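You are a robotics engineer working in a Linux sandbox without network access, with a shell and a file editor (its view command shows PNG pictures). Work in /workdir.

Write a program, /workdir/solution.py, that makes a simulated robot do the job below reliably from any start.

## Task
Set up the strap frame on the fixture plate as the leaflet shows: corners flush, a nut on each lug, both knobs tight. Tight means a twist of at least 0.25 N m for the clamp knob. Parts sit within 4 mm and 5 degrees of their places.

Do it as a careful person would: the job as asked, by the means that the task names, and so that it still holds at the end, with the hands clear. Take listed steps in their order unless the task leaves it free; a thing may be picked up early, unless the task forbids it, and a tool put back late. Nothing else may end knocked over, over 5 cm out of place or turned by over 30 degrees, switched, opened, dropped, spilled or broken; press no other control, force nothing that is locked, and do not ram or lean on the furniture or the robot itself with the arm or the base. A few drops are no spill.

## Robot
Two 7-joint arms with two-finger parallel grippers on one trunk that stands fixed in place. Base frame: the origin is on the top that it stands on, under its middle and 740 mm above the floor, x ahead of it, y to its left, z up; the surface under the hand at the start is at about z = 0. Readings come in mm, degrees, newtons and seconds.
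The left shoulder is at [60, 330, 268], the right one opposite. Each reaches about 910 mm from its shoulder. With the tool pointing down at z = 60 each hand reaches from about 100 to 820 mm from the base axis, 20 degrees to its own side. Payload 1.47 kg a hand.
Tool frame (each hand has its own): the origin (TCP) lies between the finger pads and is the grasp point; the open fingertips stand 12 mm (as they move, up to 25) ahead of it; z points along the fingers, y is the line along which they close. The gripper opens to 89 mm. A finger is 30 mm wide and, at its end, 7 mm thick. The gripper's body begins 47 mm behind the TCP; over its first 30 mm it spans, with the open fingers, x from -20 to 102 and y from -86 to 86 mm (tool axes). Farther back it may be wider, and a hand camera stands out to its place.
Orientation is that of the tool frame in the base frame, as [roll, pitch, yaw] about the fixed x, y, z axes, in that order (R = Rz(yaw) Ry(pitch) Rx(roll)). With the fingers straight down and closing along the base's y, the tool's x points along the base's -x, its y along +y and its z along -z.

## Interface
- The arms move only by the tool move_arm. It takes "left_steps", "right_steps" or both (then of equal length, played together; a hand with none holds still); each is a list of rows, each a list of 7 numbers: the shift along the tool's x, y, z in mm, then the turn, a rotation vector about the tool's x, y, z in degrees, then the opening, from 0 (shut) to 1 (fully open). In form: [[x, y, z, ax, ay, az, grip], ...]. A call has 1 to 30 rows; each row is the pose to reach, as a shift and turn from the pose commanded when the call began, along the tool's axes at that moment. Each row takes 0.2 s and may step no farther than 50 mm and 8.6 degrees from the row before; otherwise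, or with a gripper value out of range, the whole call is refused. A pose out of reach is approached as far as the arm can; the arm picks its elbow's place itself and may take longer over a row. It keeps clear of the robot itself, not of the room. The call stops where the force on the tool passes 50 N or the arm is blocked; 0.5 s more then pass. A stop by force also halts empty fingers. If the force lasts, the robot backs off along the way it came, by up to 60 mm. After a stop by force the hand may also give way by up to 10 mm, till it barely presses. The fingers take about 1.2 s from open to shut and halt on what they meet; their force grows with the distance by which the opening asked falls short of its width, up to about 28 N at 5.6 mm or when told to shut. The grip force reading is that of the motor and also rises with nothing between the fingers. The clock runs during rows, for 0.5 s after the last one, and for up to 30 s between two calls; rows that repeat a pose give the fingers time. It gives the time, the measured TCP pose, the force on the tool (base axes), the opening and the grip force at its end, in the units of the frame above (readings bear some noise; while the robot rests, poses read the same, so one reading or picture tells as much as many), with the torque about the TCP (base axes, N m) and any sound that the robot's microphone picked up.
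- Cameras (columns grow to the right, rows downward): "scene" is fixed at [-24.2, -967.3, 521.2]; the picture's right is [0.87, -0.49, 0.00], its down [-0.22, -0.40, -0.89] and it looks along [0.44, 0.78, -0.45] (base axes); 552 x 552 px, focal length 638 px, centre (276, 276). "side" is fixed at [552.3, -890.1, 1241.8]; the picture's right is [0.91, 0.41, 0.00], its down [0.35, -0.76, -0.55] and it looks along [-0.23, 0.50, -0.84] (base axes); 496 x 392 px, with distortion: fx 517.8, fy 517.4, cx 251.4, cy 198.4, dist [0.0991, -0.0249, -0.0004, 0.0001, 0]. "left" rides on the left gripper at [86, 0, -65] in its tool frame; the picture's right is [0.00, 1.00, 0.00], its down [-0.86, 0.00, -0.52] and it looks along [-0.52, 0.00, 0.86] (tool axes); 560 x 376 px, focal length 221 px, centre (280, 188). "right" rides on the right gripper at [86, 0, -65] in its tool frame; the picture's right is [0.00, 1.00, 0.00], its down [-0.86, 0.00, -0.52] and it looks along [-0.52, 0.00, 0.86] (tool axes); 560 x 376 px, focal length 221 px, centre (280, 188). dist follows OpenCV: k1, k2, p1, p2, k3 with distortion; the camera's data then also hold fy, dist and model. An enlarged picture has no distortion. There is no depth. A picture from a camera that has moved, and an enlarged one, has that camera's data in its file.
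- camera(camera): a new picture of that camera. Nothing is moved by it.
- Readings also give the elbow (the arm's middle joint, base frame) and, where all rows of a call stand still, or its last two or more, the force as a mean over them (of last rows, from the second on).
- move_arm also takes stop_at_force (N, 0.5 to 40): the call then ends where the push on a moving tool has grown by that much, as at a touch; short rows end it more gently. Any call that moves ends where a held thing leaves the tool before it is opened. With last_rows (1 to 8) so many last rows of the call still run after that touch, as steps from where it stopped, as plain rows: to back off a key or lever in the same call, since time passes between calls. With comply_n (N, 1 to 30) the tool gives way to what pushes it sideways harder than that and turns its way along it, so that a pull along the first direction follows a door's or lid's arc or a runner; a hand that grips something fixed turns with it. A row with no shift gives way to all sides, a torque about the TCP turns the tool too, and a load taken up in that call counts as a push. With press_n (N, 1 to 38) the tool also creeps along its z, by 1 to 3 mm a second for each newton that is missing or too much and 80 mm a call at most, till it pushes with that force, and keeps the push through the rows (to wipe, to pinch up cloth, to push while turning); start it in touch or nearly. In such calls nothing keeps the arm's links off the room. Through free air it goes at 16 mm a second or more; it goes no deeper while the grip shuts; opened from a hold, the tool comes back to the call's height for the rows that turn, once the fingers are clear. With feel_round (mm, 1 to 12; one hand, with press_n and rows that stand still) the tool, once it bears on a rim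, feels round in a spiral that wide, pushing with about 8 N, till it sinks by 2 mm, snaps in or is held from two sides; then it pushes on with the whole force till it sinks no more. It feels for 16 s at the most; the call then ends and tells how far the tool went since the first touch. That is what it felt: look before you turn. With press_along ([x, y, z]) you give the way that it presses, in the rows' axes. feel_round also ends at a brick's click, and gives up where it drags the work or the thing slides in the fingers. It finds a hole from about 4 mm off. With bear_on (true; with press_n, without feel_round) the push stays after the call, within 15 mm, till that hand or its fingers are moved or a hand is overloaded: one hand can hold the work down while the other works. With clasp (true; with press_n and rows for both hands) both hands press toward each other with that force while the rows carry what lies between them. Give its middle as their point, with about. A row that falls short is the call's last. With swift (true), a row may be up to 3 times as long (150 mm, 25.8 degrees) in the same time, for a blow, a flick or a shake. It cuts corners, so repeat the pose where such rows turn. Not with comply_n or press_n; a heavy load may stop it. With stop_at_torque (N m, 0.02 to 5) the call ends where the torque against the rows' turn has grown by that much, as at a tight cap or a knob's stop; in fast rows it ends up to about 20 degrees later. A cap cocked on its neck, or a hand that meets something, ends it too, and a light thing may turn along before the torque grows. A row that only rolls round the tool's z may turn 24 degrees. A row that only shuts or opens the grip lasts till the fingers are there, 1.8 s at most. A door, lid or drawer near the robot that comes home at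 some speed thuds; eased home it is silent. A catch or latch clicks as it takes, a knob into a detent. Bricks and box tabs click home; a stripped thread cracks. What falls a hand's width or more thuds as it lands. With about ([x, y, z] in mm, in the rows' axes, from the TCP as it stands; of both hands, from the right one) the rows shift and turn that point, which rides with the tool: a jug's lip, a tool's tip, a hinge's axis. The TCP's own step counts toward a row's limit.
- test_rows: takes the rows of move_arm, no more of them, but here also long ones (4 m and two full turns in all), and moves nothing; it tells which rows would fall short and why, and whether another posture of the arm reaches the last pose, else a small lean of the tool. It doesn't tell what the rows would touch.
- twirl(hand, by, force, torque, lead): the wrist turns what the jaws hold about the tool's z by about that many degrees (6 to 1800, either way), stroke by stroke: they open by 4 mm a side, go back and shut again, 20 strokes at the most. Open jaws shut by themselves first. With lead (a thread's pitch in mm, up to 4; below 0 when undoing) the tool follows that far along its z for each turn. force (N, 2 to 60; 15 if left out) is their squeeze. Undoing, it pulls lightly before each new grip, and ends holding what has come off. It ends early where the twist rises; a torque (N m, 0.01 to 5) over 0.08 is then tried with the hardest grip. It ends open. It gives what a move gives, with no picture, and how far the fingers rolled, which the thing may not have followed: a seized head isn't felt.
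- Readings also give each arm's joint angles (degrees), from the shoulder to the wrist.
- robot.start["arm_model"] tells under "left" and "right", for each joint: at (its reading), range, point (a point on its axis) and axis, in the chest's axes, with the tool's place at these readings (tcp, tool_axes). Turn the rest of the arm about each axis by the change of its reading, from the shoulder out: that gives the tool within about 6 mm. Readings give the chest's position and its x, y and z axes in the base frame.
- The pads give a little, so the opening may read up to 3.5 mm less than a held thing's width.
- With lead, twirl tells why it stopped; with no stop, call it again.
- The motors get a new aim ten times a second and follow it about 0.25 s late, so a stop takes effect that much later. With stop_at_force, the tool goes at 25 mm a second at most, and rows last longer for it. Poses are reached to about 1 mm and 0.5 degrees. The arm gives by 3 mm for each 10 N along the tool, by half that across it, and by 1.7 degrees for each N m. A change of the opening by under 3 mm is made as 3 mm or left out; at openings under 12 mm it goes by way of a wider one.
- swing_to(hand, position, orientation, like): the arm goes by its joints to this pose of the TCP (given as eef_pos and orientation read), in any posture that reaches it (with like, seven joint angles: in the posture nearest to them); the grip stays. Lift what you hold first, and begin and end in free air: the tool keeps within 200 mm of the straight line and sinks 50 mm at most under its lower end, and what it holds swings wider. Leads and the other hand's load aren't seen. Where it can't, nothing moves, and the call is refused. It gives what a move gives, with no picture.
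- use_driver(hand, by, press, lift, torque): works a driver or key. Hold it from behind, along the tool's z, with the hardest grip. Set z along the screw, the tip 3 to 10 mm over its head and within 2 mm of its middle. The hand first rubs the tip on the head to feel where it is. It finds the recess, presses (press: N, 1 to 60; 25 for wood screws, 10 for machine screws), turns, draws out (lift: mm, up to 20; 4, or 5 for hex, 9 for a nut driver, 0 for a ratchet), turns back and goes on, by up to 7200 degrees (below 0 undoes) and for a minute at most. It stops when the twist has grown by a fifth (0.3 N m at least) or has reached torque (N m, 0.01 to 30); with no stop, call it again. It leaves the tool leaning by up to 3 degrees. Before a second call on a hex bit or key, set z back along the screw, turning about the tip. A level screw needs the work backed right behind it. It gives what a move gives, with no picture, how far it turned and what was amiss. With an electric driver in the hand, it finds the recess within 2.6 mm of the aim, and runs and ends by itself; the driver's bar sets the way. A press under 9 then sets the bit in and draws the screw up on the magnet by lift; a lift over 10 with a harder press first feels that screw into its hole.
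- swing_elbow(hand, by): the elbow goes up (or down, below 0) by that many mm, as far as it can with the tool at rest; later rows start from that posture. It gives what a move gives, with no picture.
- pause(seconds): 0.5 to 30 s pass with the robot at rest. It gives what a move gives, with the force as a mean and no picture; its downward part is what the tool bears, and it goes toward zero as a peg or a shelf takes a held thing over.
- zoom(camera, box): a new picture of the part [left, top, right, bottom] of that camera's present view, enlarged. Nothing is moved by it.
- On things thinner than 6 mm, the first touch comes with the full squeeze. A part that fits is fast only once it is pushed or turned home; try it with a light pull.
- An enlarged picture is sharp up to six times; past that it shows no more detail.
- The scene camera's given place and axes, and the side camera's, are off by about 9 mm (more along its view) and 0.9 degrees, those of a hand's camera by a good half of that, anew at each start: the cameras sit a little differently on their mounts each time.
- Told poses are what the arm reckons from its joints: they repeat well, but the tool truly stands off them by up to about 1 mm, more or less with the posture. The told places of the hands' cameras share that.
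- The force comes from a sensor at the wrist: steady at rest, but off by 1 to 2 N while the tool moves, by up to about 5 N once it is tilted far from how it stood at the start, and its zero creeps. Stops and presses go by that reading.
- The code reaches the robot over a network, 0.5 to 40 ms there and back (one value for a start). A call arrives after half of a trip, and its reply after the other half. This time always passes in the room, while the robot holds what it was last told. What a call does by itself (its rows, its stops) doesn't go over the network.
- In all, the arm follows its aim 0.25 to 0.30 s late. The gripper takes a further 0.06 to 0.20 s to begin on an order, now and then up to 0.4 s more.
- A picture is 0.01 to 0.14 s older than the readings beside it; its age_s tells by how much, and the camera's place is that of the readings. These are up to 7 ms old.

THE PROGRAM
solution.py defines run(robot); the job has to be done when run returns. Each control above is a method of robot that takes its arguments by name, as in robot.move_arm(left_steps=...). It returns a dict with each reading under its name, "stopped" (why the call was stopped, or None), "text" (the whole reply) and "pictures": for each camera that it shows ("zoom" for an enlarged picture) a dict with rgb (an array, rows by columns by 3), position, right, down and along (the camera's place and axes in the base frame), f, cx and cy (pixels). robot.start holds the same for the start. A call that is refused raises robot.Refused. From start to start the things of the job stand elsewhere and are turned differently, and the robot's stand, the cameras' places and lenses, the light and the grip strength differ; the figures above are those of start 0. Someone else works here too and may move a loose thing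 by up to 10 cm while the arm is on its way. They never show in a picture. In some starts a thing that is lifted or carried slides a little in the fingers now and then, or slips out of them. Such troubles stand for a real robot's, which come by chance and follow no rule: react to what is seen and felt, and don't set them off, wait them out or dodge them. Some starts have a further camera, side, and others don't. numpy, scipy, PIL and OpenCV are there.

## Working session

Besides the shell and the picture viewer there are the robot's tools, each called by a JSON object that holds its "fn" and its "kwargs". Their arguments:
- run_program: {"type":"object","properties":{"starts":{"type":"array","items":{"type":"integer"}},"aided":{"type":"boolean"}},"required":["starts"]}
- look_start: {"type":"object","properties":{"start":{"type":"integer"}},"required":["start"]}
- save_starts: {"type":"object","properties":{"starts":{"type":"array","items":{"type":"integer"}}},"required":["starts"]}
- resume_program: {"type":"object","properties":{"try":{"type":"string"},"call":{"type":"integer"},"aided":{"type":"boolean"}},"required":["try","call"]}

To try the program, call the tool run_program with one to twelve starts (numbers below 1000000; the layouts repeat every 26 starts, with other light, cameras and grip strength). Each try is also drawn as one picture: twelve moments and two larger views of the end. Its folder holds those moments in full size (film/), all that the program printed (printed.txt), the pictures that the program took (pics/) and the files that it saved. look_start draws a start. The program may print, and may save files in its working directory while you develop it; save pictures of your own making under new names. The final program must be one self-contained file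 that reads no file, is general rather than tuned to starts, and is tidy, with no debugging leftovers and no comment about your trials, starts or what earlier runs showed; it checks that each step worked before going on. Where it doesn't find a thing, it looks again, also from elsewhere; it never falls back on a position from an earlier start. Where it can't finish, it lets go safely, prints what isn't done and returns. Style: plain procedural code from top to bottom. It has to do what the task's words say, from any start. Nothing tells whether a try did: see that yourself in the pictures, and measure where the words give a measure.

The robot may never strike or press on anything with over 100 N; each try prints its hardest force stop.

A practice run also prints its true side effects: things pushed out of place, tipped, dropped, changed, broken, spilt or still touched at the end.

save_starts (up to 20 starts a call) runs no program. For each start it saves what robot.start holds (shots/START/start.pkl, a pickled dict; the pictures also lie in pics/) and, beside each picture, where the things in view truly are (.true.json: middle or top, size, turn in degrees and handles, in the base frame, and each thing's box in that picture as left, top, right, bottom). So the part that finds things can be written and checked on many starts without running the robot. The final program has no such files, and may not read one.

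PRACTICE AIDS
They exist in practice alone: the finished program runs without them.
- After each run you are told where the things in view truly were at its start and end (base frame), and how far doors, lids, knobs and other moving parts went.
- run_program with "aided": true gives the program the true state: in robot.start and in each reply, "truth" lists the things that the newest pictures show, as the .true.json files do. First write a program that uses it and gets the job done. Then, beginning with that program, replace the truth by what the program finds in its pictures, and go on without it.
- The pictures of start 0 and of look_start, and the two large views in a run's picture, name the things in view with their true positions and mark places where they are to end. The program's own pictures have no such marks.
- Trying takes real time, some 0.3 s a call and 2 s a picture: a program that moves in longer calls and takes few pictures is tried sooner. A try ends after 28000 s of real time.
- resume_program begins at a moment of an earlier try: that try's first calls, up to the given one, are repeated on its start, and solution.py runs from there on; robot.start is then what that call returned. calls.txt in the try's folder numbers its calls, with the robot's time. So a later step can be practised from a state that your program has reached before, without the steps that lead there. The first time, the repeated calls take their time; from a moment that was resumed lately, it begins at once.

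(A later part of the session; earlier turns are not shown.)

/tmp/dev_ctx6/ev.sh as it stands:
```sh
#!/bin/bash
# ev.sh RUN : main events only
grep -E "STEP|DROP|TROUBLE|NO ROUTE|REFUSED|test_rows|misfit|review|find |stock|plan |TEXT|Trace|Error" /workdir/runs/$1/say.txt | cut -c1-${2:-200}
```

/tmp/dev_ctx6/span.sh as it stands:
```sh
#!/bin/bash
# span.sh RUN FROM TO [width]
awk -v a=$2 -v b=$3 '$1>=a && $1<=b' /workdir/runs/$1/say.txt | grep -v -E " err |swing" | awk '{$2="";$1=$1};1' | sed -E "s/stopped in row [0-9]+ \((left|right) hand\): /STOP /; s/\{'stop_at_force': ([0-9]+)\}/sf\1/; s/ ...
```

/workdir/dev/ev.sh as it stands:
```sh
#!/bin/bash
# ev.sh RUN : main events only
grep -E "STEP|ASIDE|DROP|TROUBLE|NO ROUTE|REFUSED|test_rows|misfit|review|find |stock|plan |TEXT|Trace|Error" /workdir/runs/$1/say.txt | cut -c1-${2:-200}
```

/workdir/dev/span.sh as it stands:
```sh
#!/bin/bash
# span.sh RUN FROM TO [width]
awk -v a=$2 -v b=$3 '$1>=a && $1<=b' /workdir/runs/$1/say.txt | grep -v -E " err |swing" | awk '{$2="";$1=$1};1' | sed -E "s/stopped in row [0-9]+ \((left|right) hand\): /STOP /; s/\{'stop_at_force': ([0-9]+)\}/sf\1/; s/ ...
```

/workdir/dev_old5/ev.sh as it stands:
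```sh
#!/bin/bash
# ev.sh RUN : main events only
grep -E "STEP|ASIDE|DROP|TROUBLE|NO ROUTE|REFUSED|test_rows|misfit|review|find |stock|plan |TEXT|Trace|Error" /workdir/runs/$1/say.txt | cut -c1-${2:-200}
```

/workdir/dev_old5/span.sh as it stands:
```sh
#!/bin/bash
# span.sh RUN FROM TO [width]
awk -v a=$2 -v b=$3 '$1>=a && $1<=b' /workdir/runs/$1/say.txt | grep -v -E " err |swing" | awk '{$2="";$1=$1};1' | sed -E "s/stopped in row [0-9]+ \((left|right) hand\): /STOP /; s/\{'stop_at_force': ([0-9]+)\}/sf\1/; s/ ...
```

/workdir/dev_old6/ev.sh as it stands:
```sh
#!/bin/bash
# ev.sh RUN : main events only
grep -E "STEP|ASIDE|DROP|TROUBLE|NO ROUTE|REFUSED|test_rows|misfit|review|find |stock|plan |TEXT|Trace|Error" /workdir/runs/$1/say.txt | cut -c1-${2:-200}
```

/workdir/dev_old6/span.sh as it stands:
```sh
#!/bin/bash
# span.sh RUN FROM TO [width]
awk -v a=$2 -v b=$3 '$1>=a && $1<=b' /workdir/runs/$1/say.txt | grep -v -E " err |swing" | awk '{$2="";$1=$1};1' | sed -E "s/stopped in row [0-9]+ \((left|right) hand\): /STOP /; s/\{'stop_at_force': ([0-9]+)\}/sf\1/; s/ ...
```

```bash
cd /workdir; dev/ev.sh 031_start22 230 | sed -n '/STEP 12/,$p' | head -70; echo; dev/ev.sh 031_start22 900 | grep stock | head -1
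```

```text
 522   752 STEP 12 nut [ 25. 125.] 148
 522   752 plan nut [190.5 -56.9 0.0|y31.9 L0.0] 0s left cost 1.9 w17 pick [190.4 -51.9 27.4|y-268.1 L0.0] -> [355.2 105.1 24.0|y-240.0 L0.0] tool [352.7 109.4 51.4|y-240.0 L0.0] open 31/24 hover 0.0 
 558   798 misfit nut 0.75 [-0.3  0.4  1.4] 0.6
 558   798 STEP 13 nut [ -25. -125.] 161
 558   800 plan nut [155.4 -324.3 0.0|y2.9 L0.0] 2s None 162
 558   800 ASIDE nut [155.4 -324.3 0.0|y2.9 L0.0]
 558   802 plan nut [155.4 -324.3 0.0|y2.9 L0.0] 2s None 163
 558   802 TROUBLE there is no way to grip the nut
 559   806 TROUBLE no camera can be brought to look at the work
 588   850 find 165 4v r240 NEW nut 0.31 [377.2 26.4 51.5|y-90.0 L90.0];
 588   850 STEP 13 nut [ -25. -125.] 166
 617   902 find 167 4v r51 NEW
 715  1006 stock 168 rack 0.92 [289.8 -320.2 0.0|y-180.0 L0.0]; rail 0.44 [409.4 -330.0 -0.0|y0.1 L0.0]; bar 0.97 [181.4 282.7 0.0|y56.3 L0.0]; bar 0.86 [550.7 336.4 0.0|y75.1 L0.0]; knob 0.88 [215.4 -224.8 0.0|y21.9 L0.0]; knob 0
 715  1009 plan nut [155.6 -324.5 0.0|y2.6 L0.0] 2s None 169
 715  1009 ASIDE nut [155.6 -324.5 0.0|y2.6 L0.0]
 715  1011 plan nut [155.6 -324.5 0.0|y2.6 L0.0] 2s None 170
 715  1011 TROUBLE there is no way to grip the nut
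 744  1056 find 171 4v r181 NEW nut 0.66 [155.7 -324.4 0.0|y1.9 L0.0];
 773  1086 find 172 4v r240 NEW
 773  1086 STEP 13 nut [ -25. -125.] 173
 773  1088 plan nut [155.7 -324.4 0.0|y1.9 L0.0] 2s None 174
 773  1088 ASIDE nut [155.7 -324.4 0.0|y1.9 L0.0]
 773  1090 plan nut [155.7 -324.4 0.0|y1.9 L0.0] 2s None 175
 773  1090 TROUBLE there is no way to grip the nut
 802  1124 find 176 4v r181 NEW nut 0.65 [155.8 -324.5 0.0|y1.5 L0.0];
 831  1156 find 177 4v r240 NEW
 831  1156 STEP 13 nut [ -25. -125.] 178
 925  1253    review nut 0.75 [-0.4 -0.2  1.7] 2.8
 925  1254 stock 179 rack 0.92 [289.8 -320.2 0.0|y-180.0 L0.0]; rail 0.44 [409.4 -330.0 -0.0|y0.1 L0.0]; bar 0.89 [550.4 336.0 0.0|y75.2 L0.0]; bar 0.74 [181.5 282.2 0.0|y56.3 L0.0]; knob 0.76 [214.9 -224.9 0.0|y21.5 L0.0]; knob 0
 925  1256 plan nut [155.6 -323.9 0.0|y1.4 L0.0] 2s None 180
 925  1256 ASIDE nut [155.6 -323.9 0.0|y1.4 L0.0]
 925  1259 plan nut [155.6 -323.9 0.0|y1.4 L0.0] 2s None 181
 925  1259 TROUBLE there is no way to grip the nut
 926  1276 TROUBLE no camera can be brought to look at the work
 955  1320 find 183 4v r240 NEW nut 0.32 [368.3 6.3 51.5|y-267.9 L90.0];
 955  1320 STEP 13 nut [ -25. -125.] 184
 984  1371 find 185 4v r51 NEW
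1078  1492 stock 186 rack 0.92 [289.8 -320.2 0.0|y-180.0 L0.0]; rail 0.44 [409.4 -330.0 -0.0|y0.1 L0.0]; bar 0.97 [181.5 282.5 0.0|y56.4 L0.0]; bar 0.86 [550.6 336.3 0.0|y75.2 L0.0]; knob 0.89 [215.4 -224.9 0.0|y21.7 L0.0]; knob 0
1078  1495 plan nut [155.6 -324.5 0.0|y2.2 L0.0] 2s None 187
1078  1495 ASIDE nut [155.6 -324.5 0.0|y2.2 L0.0]
1078  1497 plan nut [155.6 -324.5 0.0|y2.2 L0.0] 2s None 188
1078  1497 TROUBLE there is no way to grip the nut
1107  1542 find 189 4v r181 NEW nut 0.62 [155.7 -324.5 0.0|y2.0 L0.0];
1136  1571 find 190 4v r240 NEW
1136  1571 STEP 13 nut [ -25. -125.] 191
1136  1573 plan nut [155.7 -324.5 0.0|y2.0 L0.0] 2s None 192
1136  1573 ASIDE nut [155.7 -324.5 0.0|y2.0 L0.0]
1136  1576 plan nut [155.7 -324.5 0.0|y2.0 L0.0] 2s None 193
1136  1576 TROUBLE there is no way to grip the nut
1165  1610 find 194 4v r181 NEW nut 0.65 [155.8 -324.4 0.0|y2.0 L0.0];
1194  1639 find 195 4v r240 NEW
1194  1639 STEP 13 nut [ -25. -125.] 196
1194  1641 plan nut [155.8 -324.4 0.0|y2.0 L0.0] 2s None 197
1194  1641 ASIDE nut [155.8 -324.4 0.0|y2.0 L0.0]
1194  1643 plan nut [155.8 -324.4 0.0|y2.0 L0.0] 2s None 198
1194  1643 TROUBLE there is no way to grip the nut
1223  1675 find 199 4v r181 NEW nut 0.67 [155.7 -324.3 0.0|y1.0 L0.0];
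1252  1704 find 200 4v r240 NEW
1252  1704 STEP 13 nut [ -25. -125.] 201
1346  1799    review nut 0.73 [-0.3  0.3  0.7] 2.2
1346  1800 stock 202 rack 0.92 [289.8 -320.2 0.0|y-180.0 L0.0]; rail 0.44 [409.4 -330.0 -0.0|y0.1 L0.0]; bar 0.88 [181.2 283.0 0.0|y56.3 L0.0]; bar 0.88 [550.4 336.2 0.0|y75.0 L0.0]; knob 0.84 [214.9 -224.5 0.0|y21.4 L0.0]; knob 0
1346  1802 plan nut [155.6 -323.9 0.0|y1.9 L0.0] 2s None 203
1346  1802 ASIDE nut [155.6 -323.9 0.0|y1.9 L0.0]
1346  1804 plan nut [155.6 -323.9 0.0|y1.9 L0.0] 2s None 204
1346  1804 TROUBLE there is no way to grip the nut
1347  1821 TROUBLE no camera can be brought to look at the work
1376  1864 find 206 4v r240 NEW nut 0.36 [332.2 133.6 15.1|y59.1 L49.6];
1376  1864 STEP 13 nut [ -25. -125.] 207
1405  1910 find 208 4v r51 NEW

 105   185 stock 3 rack 0.92 [289.8 -320.2 0.0|y-180.0 L0.0]; rail 0.44 [409.4 -330.0 -0.0|y0.1 L0.0]; bar 0.97 [181.7 282.6 0.0|y56.4 L0.0]; bar 0.90 [550.2 336.4 0.0|y75.2 L0.0]; knob 0.88 [214.6 -225.1 0.0|y21.3 L0.0]; knob 0.76 [528.6 -293.4 -0.0|y7.3 L0.0]; long tube 0.77 [140.9 167.6 0.0|y-181.7 L0.0]; long tube 0.55 [315.5 503.9 0.0|y-12.8 L0.0]; stop pin 0.92 [142.0 -116.3 0.0|y-10.1 L0.0]; stop pin 0.91 [142.3 -233.6 0.0|y-1.1 L0.0]; stop pin 0.86 [356.6 -529.5 0.0|y3.1 L0.0]; stop pin 0.84 [488.9 -196.2 0.0|y0.5 L0.0]; locating pin 0.86 [195.4 -284.3 0.0|y2.8 L0.0]; locating pin 0.81 [188.5 -8.8 0.0|y-2.0 L0.0]; lug 0.70 [409.8 -314.4 15.0|y-179.9 L0.0]; lug 0.70 [409.7 -252.0 15.0|y-180.1 L0.0]; short tube 0.75 [311.6 314.0 0.0|y83.1 L0.0]; short tube 0.75 [453.5 167.1 0.0|y-188.9 L0.0]; washer 0.88 [410.1 -372.3 15.0|y-0.9 L0.0]; washer 0.83 [410.1 -422.6 15.0|y-0.1 L0.0]; nu
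```

```bash
cd /workdir; dev/ev.sh 031_start13 200 | grep -E "NO ROUTE|REFUSED|TROUBLE|test_rows"; echo ---; dev/ev.sh 031_start15 200 | grep -E "plan|NO ROUTE|REFUSED|TROUBLE|test_rows"; for r in 030_start15 031_start15; do awk '{print $4}' runs/$r/calls.txt | sort | uniq -c | tr '\n' ' '; echo; done
```

```text
 323   441    NO ROUTE low right [281.1 -9.6 102.3|y-90.0 L30.0]
---
 101   176 plan stop pin [350.5 -449.7 0.0|y-1.3 L0.0] 0s right cost 0.9 w25 pick [350.5 -449.7 42.2|y-196.3 L0.0] -> [407.2 55.6 6.0|y-135.0 L0.0] tool [407.2 55.6 48.3|y-135.0 L0.0] open 39/39 hover
 131   224 plan stop pin [350.5 -515.7 0.0|y-7.3 L0.0] 0s right cost 0.4 w25 pick [350.5 -515.7 42.2|y-217.3 L0.0] -> [407.1 -94.4 6.0|y-150.0 L0.0] tool [407.1 -94.4 48.3|y-150.0 L0.0] open 39/39 hov
 156   253 plan stop pin [248.7 -477.2 0.0|y-6.7 L0.0] 0s right cost 1.8 w25 pick [249.9 -478.1 42.2|y-216.7 L6.0] -> [257.2 55.7 6.0|y-120.0 L0.0] tool [257.9 57.0 48.2|y-120.0 L6.0] open 39/39 hover
 184   290 plan stop pin [515.0 24.4 0.0|y13.2 L0.0] 0s left cost 1.1 w25 pick [515.0 24.4 42.2|y-226.8 L0.0] -> [257.1 -94.3 6.0|y-240.0 L0.0] tool [257.1 -94.3 48.3|y-240.0 L0.0] open 39/39 hover 0.
 220   332 plan locating pin [204.5 -186.3 0.0|y-4.5 L0.0] 0s left cost 0.5 w8 pick [204.5 -186.3 47.0|y-259.5 L0.0] -> [357.2 105.7 4.0|y-210.0 L0.0] tool [357.2 105.7 51.0|y-210.0 L0.0] open 22/22 h
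 247   361 plan locating pin [546.6 -284.7 0.0|y-1.4 L0.0] 0s right cost 1.0 w8 pick [546.6 -284.7 47.0|y-181.4 L0.0] -> [307.0 -144.3 4.0|y-150.0 L0.0] tool [307.0 -144.3 51.0|y-150.0 L0.0] open 22/2
 281   399 plan long tube [87.5 149.6 0.0|y5.5 L0.0] 0s right cost 2.1 w25 pick [91.2 149.9 30.3|y-174.5 L12.0] -> [382.1 -19.3 18.0|y-90.0 L0.0] tool [382.1 -15.5 48.4|y-90.0 L12.0] open 39/39 hover 
 313   440 plan long tube [355.2 257.3 0.0|y-244.4 L0.0] 0s left cost 1.1 w25 pick [355.2 257.3 30.7|y-244.4 L0.0] -> [282.1 -19.3 18.0|y90.0 L0.0] tool [282.1 -19.3 48.8|y90.0 L0.0] open 39/39 hover 
 350   488 plan long tube [280.8 -21.6 18.1|y-269.9 L0.1] 0s left cost 0.4 w25 pick [280.8 -21.6 48.8|y-269.9 L0.1] -> [280.8 -21.6 18.1|y-269.9 L0.1] tool [280.8 -21.6 48.8|y-269.9 L0.1] open 39/39 h
 368   513 plan short tube [194.7 233.3 0.0|y55.0 L0.0] 6s right cost 4.6 w25 pick [184.0 218.1 29.8|y-125.0 L18.0] -> [332.2 71.9 18.0|y-180.0 L0.0] tool [313.5 71.9 47.9|y-180.0 L18.0] open 39/39 ho
 405   568 plan short tube [332.4 74.9 18.1|y0.1 L0.1] 0s left cost 1.6 w25 pick [332.4 74.8 53.9|y-179.9 L0.1] -> [332.4 74.9 18.1|y-179.9 L0.1] tool [332.4 74.8 53.9|y-179.9 L0.1] open 39/39 hover 0
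 432   601 plan short tube [496.9 386.2 0.0|y-267.8 L0.0] 0s left cost 1.6 w25 pick [496.9 386.2 35.7|y-87.8 L0.0] -> [332.1 -110.5 18.0|y-180.0 L0.0] tool [332.1 -110.5 53.8|y-180.0 L0.0] open 39/39 
 460   643 plan lug [412.4 -251.1 15.0|y-179.9 L0.0] 0s right cost 1.4 w58 pick [412.4 -251.1 35.2|y-89.9 L0.0] -> [357.2 105.7 18.0|y-0.0 L0.0] tool [357.2 105.7 38.3|y-90.0 L0.0] open 72/72 hover 2.
 500   708 plan lug [412.1 -310.6 15.0|y0.8 L0.0] 0s right cost 1.5 w58 pick [412.1 -310.6 35.2|y-89.2 L0.0] -> [307.0 -144.3 18.0|y-0.0 L0.0] tool [307.0 -144.3 38.3|y-90.0 L0.0] open 72/72 hover 2.5
 528   753 plan nut [361.8 -388.0 -0.0|y-3.1 L0.0] 3s right cost 3.6 w17 pick [364.4 -388.1 27.8|y-183.1 L6.0] -> [357.2 105.7 24.0|y-120.0 L0.0] tool [358.5 107.9 51.8|y-120.0 L6.0] open 31/24 hover 
 558   793 plan nut [480.6 -298.5 0.0|y36.3 L0.0] 1s right cost 2.2 w17 pick [476.0 -296.5 27.4|y-203.7 L0.0] -> [307.0 -144.3 24.0|y-120.0 L0.0] tool [304.5 -148.6 51.4|y-120.0 L0.0] open 31/24 hover
 612   852 plan bar [496.9 151.8 0.0|y45.3 L0.0] 0s left cost 1.0 w22 pick [496.9 151.8 26.1|y-134.7 L0.0] -> [332.1 30.7 43.0|y-180.0 L0.0] tool [332.1 30.7 69.1|y-180.0 L0.0] open 36/36 hover 0.0 
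 646   901 plan bar [483.5 279.0 0.0|y38.3 L0.0] 0s left cost 0.8 w22 pick [483.5 279.0 26.1|y-141.7 L0.0] -> [332.1 -69.3 43.0|y-180.0 L0.0] tool [332.1 -69.3 69.1|y-180.0 L0.0] open 36/36 hover 0.0 
 673   936 plan washer [412.8 -371.1 15.0|y0.4 L0.0] 0s right cost 1.2 w28 pick [412.8 -371.1 38.1|y-269.6 L0.0] -> [332.1 30.7 53.0|y-120.0 L0.0] tool [332.1 30.7 76.2|y-120.0 L0.0] open 42/42 hover 
 707   983 plan washer [412.7 -421.2 15.0|y0.6 L0.0] 0s right cost 1.0 w28 pick [412.7 -421.2 38.1|y-269.4 L0.0] -> [332.1 -69.3 53.0|y-135.0 L0.0] tool [332.1 -69.3 76.2|y-135.0 L0.0] open 42/42 hove
 763  1051 plan knob [460.9 -514.0 -0.0|y54.7 L0.0] 0s right cost 0.2 w39 pick [460.9 -514.0 35.4|y-200.3 L0.0] -> [332.1 30.7 58.0|y-120.0 L0.0] tool [332.1 30.7 93.4|y-120.0 L0.0] open 53/53 hover 0
 795  1252 plan knob [581.2 -336.7 0.0|y46.9 L0.0] 0s right cost 0.5 w39 pick [581.2 -336.7 35.4|y-178.1 L0.0] -> [332.1 -69.3 58.0|y-135.0 L0.0] tool [332.1 -69.3 93.4|y-135.0 L0.0] open 53/53 hover 
    339 move_arm      94 pause      94 swing_to      74 test_rows       6 twirl     259 zoom 
    337 move_arm      94 pause      94 swing_to      74 test_rows       6 twirl     259 zoom 
```

```bash
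cd /workdir; cat > /tmp/cmp.py <<'E'
import sys,difflib
def rd(r):
    L=[l.split() for l in open(f'/workdir/runs/{r}/calls.txt')]; t=[float(l[1]) for l in L]
    return [(int(l[0]),l[3],t[k]-(t[k-1] if k else 0)) for k,l in enumerate(L)]
a,b=rd(sys.argv[1]),rd(sys.argv[2])
sm=difflib.SequenceMatcher(None,[x[1] for x in a],[x[1] for x in b],autojunk=False)
for op,i,j,k,l in sm.get_opcodes():
    if op=='equal':
        for x,y in zip(a[i:j],b[k:l]):
            if abs(x[2]-y[2])>0.75 and x[1]!='zoom': print('  ',x[0],y[0],x[1],'%.1f %.1f'%(x[2],y[2]))
    else: print(op,[(x[0],x[1],round(x[2],1)) for x in a[i:j]],[(x[0],x[1],round(x[2],1)) for x in b[k:l]])
E
python /tmp/cmp.py 030_start15 031_start15 | head -120
```

```text
   126 126 move_arm 2.1 0.7
insert [] [(129, 'move_arm', 1.7)]
   131 132 swing_to 3.1 2.1
delete [(177, 'move_arm', 2.3), (178, 'move_arm', 0.7)] []
   179 178 move_arm 0.8 2.2
   180 179 move_arm 0.8 1.7
   181 180 move_arm 2.3 8.8
   187 186 swing_to 2.7 1.8
   193 192 swing_to 2.3 1.5
   195 194 swing_to 1.8 2.6
   198 197 move_arm 1.6 2.4
   200 199 move_arm 6.7 5.9
   254 253 swing_to 1.6 2.4
   256 255 swing_to 1.7 2.5
   271 270 move_arm 4.5 3.6
   305 304 move_arm 3.2 0.7
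   307 306 move_arm 0.7 3.2
   329 328 move_arm 5.9 6.8
   375 374 swing_to 1.6 2.5
   377 376 swing_to 1.8 2.7
   401 400 move_arm 0.7 2.7
   403 402 move_arm 0.8 1.6
   404 403 move_arm 2.7 1.5
delete [(405, 'move_arm', 1.0), (406, 'move_arm', 1.6), (407, 'move_arm', 1.5)] []
   419 415 swing_to 2.8 2.0
   423 419 move_arm 1.6 2.4
delete [(427, 'move_arm', 1.2), (428, 'move_arm', 4.8)] []
   430 424 move_arm 1.5 4.7
   439 433 swing_to 2.0 2.8
   498 492 move_arm 3.0 0.7
   500 494 move_arm 0.8 2.9
   501 495 move_arm 1.6 0.8
insert [] [(498, 'move_arm', 1.9)]
   506 501 swing_to 2.0 2.9
   509 504 move_arm 0.7 1.5
insert [] [(520, 'move_arm', 2.2)]
   526 522 move_arm 3.0 0.8
   548 544 move_arm 1.6 0.7
   552 548 move_arm 1.7 0.8
   626 622 swing_to 2.3 3.1
   629 625 move_arm 2.4 1.6
   654 650 move_arm 1.8 0.9
   685 681 swing_to 2.3 1.5
   688 684 move_arm 2.4 1.5
   707 703 move_arm 0.8 2.4
   708 704 move_arm 2.4 1.5
delete [(710, 'move_arm', 1.1)] []
   736 731 move_arm 0.8 1.6
   794 789 twirl 67.9 66.9
   801 796 swing_to 1.7 2.6
   806 801 move_arm 0.7 1.6
   816 811 move_arm 4.4 5.4
insert [] [(819, 'move_arm', 0.8), (820, 'move_arm', 0.7), (821, 'move_arm', 1.5)]
   824 822 twirl 69.0 68.2
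   828 826 move_arm 1.2 2.1
```

```bash
cd /workdir; cat > dev/probe.py <<'E'
def run(robot):
    s = robot.start
    print({k: s[k] for k in s if k in ('t', 'stopped') or k.endswith(('eef_pos', 'contact_force', 'grip_width'))})
E
cp dev/probe.py solution.py
```

```text
(no output)
```

{"fn": "resume_program", "kwargs": {"try": "030_start15", "call": 431}}

```text
start 15: the program ran to its end; ended at 573 s after 0 calls; force stops 0; side effects: fx short0 is still touched; picture: runs/032_start15/film.png
truly, at the start (base frame, mm): stop pin middle [349.0, -451.0, 21.0], turned -172.0 degrees; stop pin middle [247.0, -479.0, 21.0], turned 102.0 degrees; stop pin middle [349.0, -517.0, 21.0], turned 157.0 degrees; stop pin middle [515.0, 24.0, 21.0], turned 59.0 degrees; locating pin middle [545.0, -286.0, 24.0], turned 130.0 degrees; strap lug middle [411.0, -252.0, 18.0], turned -90.0 degrees; weld nut middle [360.0, -389.0, 5.0], turned 27.0 degrees; long frame tube middle [86.0, 149.0, 13.0], turned 5.0 degrees; short frame tube middle [194.0, 233.0, 13.0], turned 145.0 degrees; clamp bar middle [483.0, 279.0, 5.0], turned 128.0 degrees; thick washer middle [411.0, -372.0, 18.0], turned -90.0 degrees; locating pin middle [203.0, -187.0, 24.0], turned 40.0 degrees; strap lug middle [411.0, -312.0, 18.0], turned -89.0 degrees; weld nut middle [479.0, -300.0, 5.0], turned -52.0 degrees; long frame tube middle [355.0, 257.0, 13.0], turned -64.0 degrees; short frame tube middle [496.0, 386.0, 13.0], turned -178.0 degrees
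truly, at the end (base frame, mm): stop pin middle [256.0, 55.0, 27.0], turned -93.0 degrees; stop pin middle [406.0, -95.0, 27.0], turned 176.0 degrees; stop pin middle [406.0, 55.0, 27.0], turned -121.0 degrees; stop pin middle [256.0, -95.0, 27.0], turned 55.0 degrees; locating pin middle [306.0, -145.0, 28.0], turned 157.0 degrees; strap lug middle [411.0, -252.0, 18.0], turned -90.0 degrees; weld nut middle [360.0, -389.0, 5.0], turned 27.0 degrees; long frame tube middle [381.0, -19.0, 31.0], turned 90.0 degrees; short frame tube middle [331.0, 72.0, 32.0], turned 90.0 degrees; clamp bar middle [483.0, 279.0, 5.0], turned 128.0 degrees; thick washer middle [411.0, -372.0, 18.0], turned -90.0 degrees; strap lug middle [411.0, -312.0, 18.0], turned -89.0 degrees; weld nut middle [479.0, -300.0, 5.0], turned -52.0 degrees; long frame tube middle [281.0, -20.0, 31.0], turned -90.0 degrees; short frame tube middle [496.0, 386.0, 13.0], turned -178.0 degrees; clamp bar middle [495.0, 150.0, 5.0], turned 135.0 degrees
{'stopped': None, 't': 573.0, 'left_eef_pos': [331.9, 72.2, 55.2], 'left_contact_force': [-0.6, -0.2, -1.2], 'left_grip_width': 24.9, 'right_eef_pos': [60.5, -770.0, 259.5], 'right_contact_force': [0.2, -0.4, 0.1], 'right_grip_width': 0.0}
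```

{"fn": "resume_program", "kwargs": {"try": "030_start15", "call": 794}}

```text
start 15: the program ran to its end; ended at 1082 s after 0 calls; force stops 1, the hardest at 50 N; side effects: none; picture: runs/033_start15/film.png
truly, at the start (base frame, mm): stop pin middle [349.0, -451.0, 21.0], turned -172.0 degrees; stop pin middle [247.0, -479.0, 21.0], turned 102.0 degrees; stop pin middle [349.0, -517.0, 21.0], turned 157.0 degrees; stop pin middle [515.0, 24.0, 21.0], turned 59.0 degrees; locating pin middle [545.0, -286.0, 24.0], turned 130.0 degrees; strap lug middle [411.0, -252.0, 18.0], turned -90.0 degrees; weld nut middle [360.0, -389.0, 5.0], turned 27.0 degrees; long frame tube middle [86.0, 149.0, 13.0], turned 5.0 degrees; short frame tube middle [194.0, 233.0, 13.0], turned 145.0 degrees; clamp bar middle [483.0, 279.0, 5.0], turned 128.0 degrees; thick washer middle [411.0, -372.0, 18.0], turned -90.0 degrees; locating pin middle [203.0, -187.0, 24.0], turned 40.0 degrees; strap lug middle [411.0, -312.0, 18.0], turned -89.0 degrees; weld nut middle [479.0, -300.0, 5.0], turned -52.0 degrees; long frame tube middle [355.0, 257.0, 13.0], turned -64.0 degrees; short frame tube middle [496.0, 386.0, 13.0], turned -178.0 degrees
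truly, at the end (base frame, mm): stop pin middle [256.0, 55.0, 27.0], turned -93.0 degrees; stop pin middle [406.0, -95.0, 27.0], turned 176.0 degrees; stop pin middle [406.0, 55.0, 27.0], turned -121.0 degrees; stop pin middle [256.0, -95.0, 27.0], turned 55.0 degrees; locating pin middle [306.0, -145.0, 28.0], turned 157.0 degrees; strap lug middle [306.0, -145.0, 21.0], turned -90.0 degrees; weld nut middle [356.0, 105.0, 29.0], turned 90.0 degrees; long frame tube middle [381.0, -19.0, 31.0], turned 90.0 degrees; short frame tube middle [331.0, 72.0, 31.0], turned 90.0 degrees; clamp bar middle [332.0, -70.0, 48.0], turned 90.0 degrees; thick washer middle [331.0, 30.0, 56.0], turned 60.0 degrees; locating pin middle [356.0, 105.0, 28.0], turned 83.0 degrees; strap lug middle [356.0, 105.0, 21.0], turned -90.0 degrees; weld nut middle [306.0, -145.0, 29.0], turned 30.0 degrees; long frame tube middle [281.0, -20.0, 31.0], turned -90.0 degrees; short frame tube middle [331.0, -112.0, 31.0], turned 90.0 degrees
{'stopped': None, 't': 1081.8, 'left_eef_pos': [61.1, 769.7, 260.1], 'left_contact_force': [-0.7, -0.3, 0.0], 'left_grip_width': 0.0, 'right_eef_pos': [331.1, 30.0, 96.5], 'right_contact_force': [0.7, 0.2, -0.1], 'right_grip_width': 55.7}
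```

```bash
cd /workdir; grep -n twirl runs/030_start15/calls.txt; grep -E "twirl|TEXT" runs/031_start15/say.txt | cut -c1-330; tail -3 runs/032_start15/calls.txt; ls runs/032_start15
```

```text
794:794 1081.8 s twirl
795:795 1149.0 s twirl
796:796 1173.1 s twirl
824:824 1273.0 s twirl
825:825 1339.4 s twirl
826:826 1363.4 s twirl
 180   287    TEXT ["right joints allow a turn about the tool's z of: [170.0, -220.0]", 'the right tool went since the first touch: [0.0, -1.0, 0.0]', 'stopped in row 1 (right hand): it sank and bears again, or is held from two sides; the commanded pose is now the measured one'] [0.1, -0.02, -0.01] [22.5, 18.2, 39.6, 131.0, -15.
 789  1150       twirl r [331.4  29.8  97.4] F [ 0.4  0.4 -0.2] w 55.2 0.0 t1086 {'by': 1800, 'force': 25, 'torque': 0.4, 'lead': 1.5}  
 789  1150    TEXT ['fingers rolled: 1060.0', 'strokes: 7'] [-0.03, 0.04, -0.01] [42.3, 8.1, 10.8, 130.7, -2.2, 41.9, 154.3]
 790  1217       twirl r [331.2  30.6  94.6] F [ 0.5  0.  -1. ] w 55.2 0.2 t1153 {'by': 1800, 'force': 25, 'torque': 0.4, 'lead': 1.5}  
 790  1217    TEXT ['fingers rolled: 900.0', 'strokes: 6'] [0.04, 0.07, -0.02] [40.8, 8.3, 12.3, 131.1, -2.8, 40.8, 154.8]
 791  1248       twirl r [331.2  31.1  94.7] F [ 0.5  0.1 -0.3] w 55.7 0.1 t1177 {'by': 1800, 'force': 25, 'torque': 0.4, 'lead': 1.5} the twist at the wrist rose to the torque asked for 
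 791  1248    TEXT ['fingers rolled: 46.0', 'strokes: 2', 'stopped: the twist at the wrist rose to the torque asked for'] [0.02, 0.05, -0.01] [24.6, 9.2, 28.6, 131.2, -6.7, 40.7, -29.2]
 822  1344       twirl r [331.1 -70.1  97.5] F [ 0.4  0.3 -0.9] w 55.2 0.1 t1282 {'by': 1800, 'force': 25, 'torque': 0.4, 'lead': 1.5}  
 822  1344    TEXT ['fingers rolled: 1060.0', 'strokes: 7'] [0.0, 0.05, -0.02] [12.3, -6.1, 31.8, 146.8, 5.0, 38.3, 155.4]
 823  1406       twirl r [331.3 -70.   92.3] F [ 0.2  0.1 -1. ] w 55.2 0.0 t1348 {'by': 1800, 'force': 25, 'torque': 0.4, 'lead': 1.5}  
 823  1406    TEXT ['fingers rolled: 900.0', 'strokes: 6'] [0.02, 0.02, -0.02] [13.0, -5.1, 31.1, 147.0, 4.3, 37.4, 155.4]
 824  1438       twirl r [331.3 -70.   91.8] F [ 0.1  0.6 -1. ] w 55.2 0.2 t1372 {'by': 1800, 'force': 25, 'torque': 0.4, 'lead': 1.5} the twist at the wrist rose to the torque asked for 
 824  1438    TEXT ['fingers rolled: 40.0', 'strokes: 2', 'stopped: the twist at the wrist rose to the torque asked for'] [-0.06, 0.01, -0.03] [24.1, -4.7, 19.8, 147.2, 3.0, 37.0, -36.7]
429 570.7 s move_arm
430 572.2 s move_arm
431 573.0 s move_arm
calls.txt
film
film.png
printed.txt
solution.py
```

```bash
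cd /workdir; cat > /tmp/cmp2.py <<'E'
import sys
L=[l.split() for l in open(f'/workdir/runs/{sys.argv[1]}/calls.txt')]; t=[float(l[1]) for l in L]
for a in sys.argv[2:]:
    i,j=map(int,a.split('-')); print(' '.join('%d:%s%.1f'%(k,L[k-1][3][0],t[k-1]-t[k-2]) for k in range(i,j+1)))
E
python /tmp/cmp2.py 030_start15 490-504 518-532 544-562 700-714 730-748 785-794; echo; python /tmp/cmp2.py 031_start15 484-500 514-528 540-558 696-709 725-743 780-789;  dev/span.sh 031_start15 696 707; dev/span.sh 031_start15 486 500
```

```text
490:t0.0 491:m2.0 492:t0.0 493:z0.0 494:z0.1 495:m0.9 496:z0.0 497:m2.3 498:m3.0 499:m0.7 500:m0.8 501:m1.6 502:m1.1 503:m1.6 504:z0.0
518:t0.0 519:m2.8 520:t0.0 521:z0.0 522:z0.1 523:m0.9 524:z0.0 525:m2.3 526:m3.0 527:m0.7 528:m1.8 529:m1.1 530:m1.6 531:z0.0 532:z0.1
544:m0.8 545:t0.0 546:m4.6 547:t0.0 548:m1.6 549:t0.0 550:z0.0 551:z0.1 552:m1.7 553:z0.0 554:m2.3 555:m0.7 556:m0.8 557:m0.8 558:m3.3 559:m1.9 560:m1.4 561:z0.0 562:z0.1
700:m2.6 701:t0.0 702:z0.0 703:z0.1 704:m0.9 705:z0.0 706:m2.3 707:m0.8 708:m2.4 709:m1.6 710:m1.1 711:z0.0 712:z0.1 713:s2.8 714:p1.0
730:z0.0 731:z0.1 732:m0.9 733:z0.0 734:m2.3 735:m2.4 736:m0.8 737:m1.4 738:z0.0 739:z0.1 740:m1.7 741:s3.8 742:p1.0 743:z0.0 744:z0.1 745:z0.0 746:z0.0 747:z0.1 748:s2.9
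785:t0.0 786:m1.4 787:t0.0 788:z0.1 789:z0.0 790:m0.9 791:z0.0 792:m2.3 793:m1.6 794:t67.9

484:t0.0 485:m1.5 486:t0.0 487:z0.0 488:z0.1 489:m0.9 490:z0.1 491:m2.3 492:m0.7 493:m0.8 494:m2.9 495:m0.8 496:m1.6 497:m1.1 498:m1.9 499:z0.1 500:z0.1
514:m3.4 515:t0.0 516:z0.0 517:z0.1 518:m0.9 519:z0.1 520:m2.2 521:m3.0 522:m0.8 523:m0.7 524:m1.9 525:m1.1 526:m1.8 527:z0.0 528:z0.1
540:m0.8 541:t0.0 542:m4.7 543:t0.1 544:m0.7 545:t0.0 546:z0.1 547:z0.1 548:m0.8 549:z0.1 550:m2.3 551:m0.7 552:m0.8 553:m0.7 554:m3.4 555:m1.9 556:m1.6 557:z0.0 558:z0.1
696:m2.6 697:t0.0 698:z0.1 699:z0.1 700:m0.9 701:z0.0 702:m2.3 703:m2.4 704:m1.5 705:m1.2 706:z0.0 707:z0.1 708:s2.7 709:p1.0
725:z0.1 726:z0.1 727:m0.9 728:z0.0 729:m2.3 730:m2.4 731:m1.6 732:m1.4 733:z0.0 734:z0.1 735:m1.6 736:s3.9 737:p1.0 738:z0.0 739:z0.0 740:z0.1 741:z0.0 742:z0.0 743:s3.0
780:t0.0 781:m1.4 782:t0.0 783:z0.0 784:z0.1 785:m0.9 786:z0.1 787:m2.3 788:m1.4 789:t66.9
696  move_ r [332.2 30.2 115.2] F [ 0.3 0.2 -0.3] w 27.9 27.0 t920
698  fit 209 plate_seen plate share 0.93 d [-0.5 -0.2 -0.2] [ 0.1 -0. -0. ]
699  fit 210 check_hold washer share 0.82 d [2.7 0.5 0. ] [-0. -0. -0.]
699  fit 211 check_hold washer share 0.37 d [-4.2 -0.1 -0.6] [ 0.1 -40.7 0.1]
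700  move_ r [330.1 28.3 115.1] F [ 0.3 0.2 -0.1] w 27.9 27.2 t921
701  fit 212 check_hold washer share 0.81 d [-0.5 0.3 -0.3] [-0. -0. -0.]
701  fit 213 check_hold washer share 0.38 d [-4.4 -0.1 0.2] [ 0.1 -32.8 0. ]
702  move_ r [330.4 29.1 96.7] F [ 0.4 0.4 -0.5] w 27.9 27.2 t924 sf6
703  move_ r [330.7 29.4 78.2] F [-0.9 -1.9 5.3] w 27.9 27.4 t926 sf7
704  move_ r [330.6 29.4 78.2] F [0.5 0. 0.1] w 42.0 0.1 t928
705  move_ r [330.5 28.7 150.2] F [ 0.2 0. -0.4] w 42.0 0.0 t929
706  fit 214 plate_seen plate share 0.92 d [-0.3 -0.4 0.1] [ 0.1 -0. -0. ]
707  fit 215 <genexpr> washer share 0.79 d [0.3 0.5 0.3] [-0. 0. 3.5]
707  misfit washer 0.79 [0.3 0.5 0.3] 0.0
707  STEP 17 washer [ 0. -50.] 216
707  plan washer [412.7 -421.2 15.0|y0.6 L0.0] 0s right cost 1.0 w28 pick [412.7 -421.2 38.1|y-269.4 L0.0] -> [332.1 -69.3 53.0|y-135.0 L0.0] tool [332.1 -69.3 76.2|y-135
487  fit 138 plate_seen plate share 0.93 d [-0.3 -0.5 0. ] [ 0. -0. -0.]
488  fit 139 check_hold lug share 0.84 d [-0.6 1.5 0.6] [-0.2 0.3 0.2]
488  fit 140 check_hold lug share 0.84 d [ 0. 0. -0.] [-0. 0.1 0. ]
489  move_ r [356. 104.8 97. ] F [ 0.1 -0.5 -0.9] w 58.1 26.9 t663
490  fit 141 check_hold lug share 0.82 d [-0.2 0.1 0.1] [ 0. 0. -0.1]
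490  fit 142 check_hold lug share 0.82 d [ 0. -0. -0.] [ 0. 0. -0.]
491  move_ r [355.4 106.6 79.2] F [ 0.3 -0.2 -1.1] w 58.1 26.4 t665 sf6
492  move_ r [356.8 107.1 78.7] F [ 0.2 -0.4 -1.2] w 58.1 26.4 t666 sf6
493  move_ r [356.7 107.1 78.7] F [ 0.2 -0.4 -1.2] w 58.1 26.7 t667 sf6
494  move_ r [356. 107.5 49.7] F [-0.3 -0.5 -1.1] w 58.1 27.0 t670 sf7
495  move_ r [356.5 105.8 50. ] F [-0.1 -0.4 -1.2] w 58.1 27.1 t670 sf6
496  move_ r [356.7 105.6 40.2] F [ 0.8 -1.8 1.1] w 58.1 25.9 t672 sf8
497  move_ r [355.6 106. 39.3] F [-0.1 -0.1 0.3] w 71.5 0.0 t673
498  move_ r [357.1 106.7 150.2] F [ 0.5 -0.2 0.3] w 71.5 0.1 t675
499  fit 143 plate_seen plate share 0.94 d [-0.2 -0.2 -0. ] [ 0.1 -0. 0. ]
500  fit 144 <genexpr> lug share 0.93 d [ 0.3 0.5 -0.5] [ 0. -0. 0.3]
500  misfit lug 0.93 [ 0.3 0.5 -0.5] 0.3
500  STEP 11 lug [ -25. -125.] 145
500  plan lug [412.1 -310.6 15.0|y0.8 L0.0] 0s right cost 1.5 w58 pick [412.1 -310.6 35.2|y-89.2 L0.0] -> [307.0 -144.3 18.0|y-0.0 L0.0] tool [307.0 -144.3 38.3|y-90.0 L0
```

{"fn": "resume_program", "kwargs": {"try": "030_start15", "call": 709}}

```text
start 15: the program ran to its end; ended at 923 s after 0 calls; force stops 0; side effects: none; picture: runs/034_start15/film.png
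truly, at the start (base frame, mm): stop pin middle [349.0, -451.0, 21.0], turned -172.0 degrees; stop pin middle [247.0, -479.0, 21.0], turned 102.0 degrees; stop pin middle [349.0, -517.0, 21.0], turned 157.0 degrees; stop pin middle [515.0, 24.0, 21.0], turned 59.0 degrees; locating pin middle [545.0, -286.0, 24.0], turned 130.0 degrees; strap lug middle [411.0, -252.0, 18.0], turned -90.0 degrees; weld nut middle [360.0, -389.0, 5.0], turned 27.0 degrees; long frame tube middle [86.0, 149.0, 13.0], turned 5.0 degrees; short frame tube middle [194.0, 233.0, 13.0], turned 145.0 degrees; clamp bar middle [483.0, 279.0, 5.0], turned 128.0 degrees; thick washer middle [411.0, -372.0, 18.0], turned -90.0 degrees; locating pin middle [203.0, -187.0, 24.0], turned 40.0 degrees; strap lug middle [411.0, -312.0, 18.0], turned -89.0 degrees; weld nut middle [479.0, -300.0, 5.0], turned -52.0 degrees; long frame tube middle [355.0, 257.0, 13.0], turned -64.0 degrees; short frame tube middle [496.0, 386.0, 13.0], turned -178.0 degrees
truly, at the end (base frame, mm): stop pin middle [256.0, 55.0, 27.0], turned -93.0 degrees; stop pin middle [406.0, -95.0, 27.0], turned 176.0 degrees; stop pin middle [406.0, 55.0, 27.0], turned -121.0 degrees; stop pin middle [256.0, -95.0, 27.0], turned 55.0 degrees; locating pin middle [306.0, -145.0, 28.0], turned 157.0 degrees; strap lug middle [306.0, -145.0, 21.0], turned -90.0 degrees; weld nut middle [356.0, 105.0, 29.0], turned 90.0 degrees; long frame tube middle [381.0, -19.0, 31.0], turned 90.0 degrees; short frame tube middle [331.0, 72.0, 31.0], turned 90.0 degrees; clamp bar middle [331.0, -70.0, 48.0], turned 90.0 degrees; thick washer middle [331.0, 30.0, 56.0], turned 60.0 degrees; locating pin middle [356.0, 105.0, 28.0], turned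 83.0 degrees; strap lug middle [356.0, 105.0, 21.0], turned -90.0 degrees; weld nut middle [306.0, -145.0, 29.0], turned 30.0 degrees; long frame tube middle [281.0, -20.0, 31.0], turned -90.0 degrees; short frame tube middle [331.0, -112.0, 31.0], turned 90.0 degrees
{'stopped': None, 't': 922.9, 'left_eef_pos': [61.1, 769.7, 260.1], 'left_contact_force': [-0.6, -0.2, 0.0], 'left_grip_width': 0.0, 'right_eef_pos': [330.7, 28.4, 78.3], 'right_contact_force': [0.5, 0.4, -0.1], 'right_grip_width': 41.6}
```

{"fn": "resume_program", "kwargs": {"try": "030_start15", "call": 793}}

```text
start 15: the program ran to its end; ended at 1014 s after 0 calls; force stops 1, the hardest at 50 N; side effects: fx knob0 is still touched; picture: runs/035_start15/film.png
truly, at the start (base frame, mm): stop pin middle [349.0, -451.0, 21.0], turned -172.0 degrees; stop pin middle [247.0, -479.0, 21.0], turned 102.0 degrees; stop pin middle [349.0, -517.0, 21.0], turned 157.0 degrees; stop pin middle [515.0, 24.0, 21.0], turned 59.0 degrees; locating pin middle [545.0, -286.0, 24.0], turned 130.0 degrees; strap lug middle [411.0, -252.0, 18.0], turned -90.0 degrees; weld nut middle [360.0, -389.0, 5.0], turned 27.0 degrees; long frame tube middle [86.0, 149.0, 13.0], turned 5.0 degrees; short frame tube middle [194.0, 233.0, 13.0], turned 145.0 degrees; clamp bar middle [483.0, 279.0, 5.0], turned 128.0 degrees; thick washer middle [411.0, -372.0, 18.0], turned -90.0 degrees; locating pin middle [203.0, -187.0, 24.0], turned 40.0 degrees; strap lug middle [411.0, -312.0, 18.0], turned -89.0 degrees; weld nut middle [479.0, -300.0, 5.0], turned -52.0 degrees; long frame tube middle [355.0, 257.0, 13.0], turned -64.0 degrees; short frame tube middle [496.0, 386.0, 13.0], turned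 -178.0 degrees
truly, at the end (base frame, mm): stop pin middle [256.0, 55.0, 27.0], turned -93.0 degrees; stop pin middle [406.0, -95.0, 27.0], turned 176.0 degrees; stop pin middle [406.0, 55.0, 27.0], turned -121.0 degrees; stop pin middle [256.0, -95.0, 27.0], turned 55.0 degrees; locating pin middle [306.0, -145.0, 28.0], turned 157.0 degrees; strap lug middle [306.0, -145.0, 21.0], turned -90.0 degrees; weld nut middle [356.0, 105.0, 29.0], turned 90.0 degrees; long frame tube middle [381.0, -19.0, 31.0], turned 90.0 degrees; short frame tube middle [331.0, 72.0, 31.0], turned 90.0 degrees; clamp bar middle [332.0, -70.0, 48.0], turned 90.0 degrees; thick washer middle [331.0, 30.0, 56.0], turned 60.0 degrees; locating pin middle [356.0, 105.0, 28.0], turned 83.0 degrees; strap lug middle [356.0, 105.0, 21.0], turned -90.0 degrees; weld nut middle [306.0, -145.0, 29.0], turned 30.0 degrees; long frame tube middle [281.0, -20.0, 31.0], turned -90.0 degrees; short frame tube middle [331.0, -112.0, 31.0], turned 90.0 degrees
{'stopped': "stopped in row 5 (right hand): the force on the tool changed by as much as was asked; the commanded pose now lies on the row's line, as far along as the tool got", 't': 1013.9, 'left_eef_pos': [61.1, 769.7, 260.1], 'left_contact_force': [-0.8, -0.2, 0.0], 'left_grip_width': 0.0, 'right_eef_pos': [331.6, 30.6, 101.5], 'right_contact_force': [0.7, 0.7, 0.6], 'right_grip_width': 37.6}
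```

{"fn": "resume_program", "kwargs": {"try": "030_start15", "call": 736}}

```text
start 15: the program ran to its end; ended at 955 s after 0 calls; force stops 1, the hardest at 50 N; side effects: none; picture: runs/036_start15/film.png
truly, at the start (base frame, mm): stop pin middle [349.0, -451.0, 21.0], turned -172.0 degrees; stop pin middle [247.0, -479.0, 21.0], turned 102.0 degrees; stop pin middle [349.0, -517.0, 21.0], turned 157.0 degrees; stop pin middle [515.0, 24.0, 21.0], turned 59.0 degrees; locating pin middle [545.0, -286.0, 24.0], turned 130.0 degrees; strap lug middle [411.0, -252.0, 18.0], turned -90.0 degrees; weld nut middle [360.0, -389.0, 5.0], turned 27.0 degrees; long frame tube middle [86.0, 149.0, 13.0], turned 5.0 degrees; short frame tube middle [194.0, 233.0, 13.0], turned 145.0 degrees; clamp bar middle [483.0, 279.0, 5.0], turned 128.0 degrees; thick washer middle [411.0, -372.0, 18.0], turned -90.0 degrees; locating pin middle [203.0, -187.0, 24.0], turned 40.0 degrees; strap lug middle [411.0, -312.0, 18.0], turned -89.0 degrees; weld nut middle [479.0, -300.0, 5.0], turned -52.0 degrees; long frame tube middle [355.0, 257.0, 13.0], turned -64.0 degrees; short frame tube middle [496.0, 386.0, 13.0], turned -178.0 degrees
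truly, at the end (base frame, mm): stop pin middle [256.0, 55.0, 27.0], turned -93.0 degrees; stop pin middle [406.0, -95.0, 27.0], turned 176.0 degrees; stop pin middle [406.0, 55.0, 27.0], turned -121.0 degrees; stop pin middle [256.0, -95.0, 27.0], turned 55.0 degrees; locating pin middle [306.0, -145.0, 28.0], turned 157.0 degrees; strap lug middle [306.0, -145.0, 21.0], turned -90.0 degrees; weld nut middle [356.0, 105.0, 29.0], turned 90.0 degrees; long frame tube middle [381.0, -19.0, 31.0], turned 90.0 degrees; short frame tube middle [331.0, 72.0, 31.0], turned 90.0 degrees; clamp bar middle [332.0, -70.0, 48.0], turned 90.0 degrees; thick washer middle [331.0, 30.0, 56.0], turned 60.0 degrees; locating pin middle [356.0, 105.0, 28.0], turned 83.0 degrees; strap lug middle [356.0, 105.0, 21.0], turned -90.0 degrees; weld nut middle [306.0, -145.0, 29.0], turned 30.0 degrees; long frame tube middle [281.0, -20.0, 31.0], turned -90.0 degrees; short frame tube middle [331.0, -112.0, 31.0], turned 90.0 degrees
{'stopped': 'stopped in row 1 (right hand): the force on the tool passed its limit at 50 N (the readings are from after the stop); the commanded pose is now the measured one', 't': 955.2, 'left_eef_pos': [61.0, 769.7, 260.1], 'left_contact_force': [-0.7, -0.2, 0.0], 'left_grip_width': 0.0, 'right_eef_pos': [330.5, -70.2, 77.7], 'right_contact_force': [0.1, 0.9, -0.3], 'right_grip_width': 42.0}
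```

```bash
cd /workdir; dev/span.sh 031_start15 722 735; dev/span.sh 031_start15 778 789
```

```text
723  move_ r [332.5 -68.6 115. ] F [ 0.3 0.7 -0.6] w 27.9 26.9 t953
725  fit 220 plate_seen plate share 0.94 d [-0.5 -0.5 0. ] [ 0.1 -0.1 -0. ]
726  fit 221 check_hold washer share 0.82 d [ 2.1 0.3 -0.3] [ 0.1 0. -0. ]
726  fit 222 check_hold washer share 0.82 d [ 0.2 0. -0.2] [ 0. 0.2 -0. ]
727  move_ r [330.2 -70.8 115.3] F [ 0.3 1. -0.2] w 27.9 26.9 t954
728  fit 223 check_hold washer share 0.82 d [0.2 0.6 0.1] [ 0. 0. -0.]
728  fit 224 check_hold washer share 0.82 d [ 0. 0. -0.] [0. 0. 0.]
729  move_ r [329.6 -71. 96.6] F [-0.2 0.6 -0.4] w 27.9 26.9 t956 sf6
730  move_ r [330.3 -70.3 78.3] F [-1.1 -0.1 5.1] w 27.9 26.8 t959 sf7
731  move_ r [330.2 -70.4 78.3] F [0.1 1.1 0.1] w 41.6 0.1 t960
732  move_ r [329.3 -70.8 150.2] F [0. 0.4 0. ] w 41.6 0.1 t962
733  fit 225 plate_seen plate share 0.91 d [-0. -0.2 -0.1] [ 0.1 -0.1 -0. ]
734  fit 226 <genexpr> washer share 0.79 d [-0. 0.4 0.5] [-0. -0. -0.4]
734  misfit washer 0.79 [-0. 0.4 0.5] 0.0
735  move_ r [329.3 -70.9 149.8] F [ 0.1 0.4 -0.3] w 0.0 22.0 t964
779  move_ r [442.2 -28.9 105.4] F [ 0.3 0.4 -0.6] w 37.2 26.8 t1013
781  move_ r [332.2 30.9 125.7] F [ 0.1 0.7 -0.4] w 37.2 27.1 t1015
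783  fit 232 plate_seen plate share 0.93 d [-0.5 -0.2 -0.1] [ 0.1 -0. 0. ]
784  fit 233 check_hold knob share 0.82 d [0.7 0.5 0.2] [ 0.1 -0. -0. ]
784  fit 234 check_hold knob share 0.82 d [-0. 0. 0.] [ 0. -0. -0.]
785  move_ r [332.2 30.2 125.5] F [ 0.2 0.6 -0.7] w 37.2 27.2 t1016
786  fit 235 check_hold knob share 0.82 d [-0.3 0.3 -0.1] [-0. 0.1 0. ]
786  fit 236 check_hold knob share 0.82 d [ 0. -0. -0.] [-0. 0.1 0. ]
787  move_ r [331. 30.4 106.9] F [ 0.4 0.6 -0.6] w 37.2 27.0 t1018 sf6
788  move_ r [331.5 30.2 101.5] F [0.7 0.6 0.3] w 37.2 26.9 t1019 sf6 STOP touch
789  twirl r [331.4 29.8 97.4] F [ 0.4 0.4 -0.2] w 55.2 0.0 t1086 {'by': 1800, 'force': 25, 'torque': 0.4, 'lead': 1.5}
789  TEXT ['fingers rolled: 1060.0', 'strokes: 7'] [-0.03, 0.04, -0.01] [42.3, 8.1, 10.8, 130.7, -2.2, 41.9, 154.3]
```

```bash
cd /workdir; cat > solution.py <<'E'
def run(robot):
    def show(s):
        print({k: s[k] for k in s if k in ('t', 'stopped') or k.startswith('right') and k.endswith(('eef_pos', 'contact_force', 'grip_width'))})
    show(robot.start)
    show(robot.move_arm(right_steps=[[0, 0, -1.8, 0, 0, 0, 0]]))
    show(robot.move_arm(right_steps=[[0, 0, 0, 0, 0, 0, 42 / 89]]))
E
```

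```text
(no output)
```

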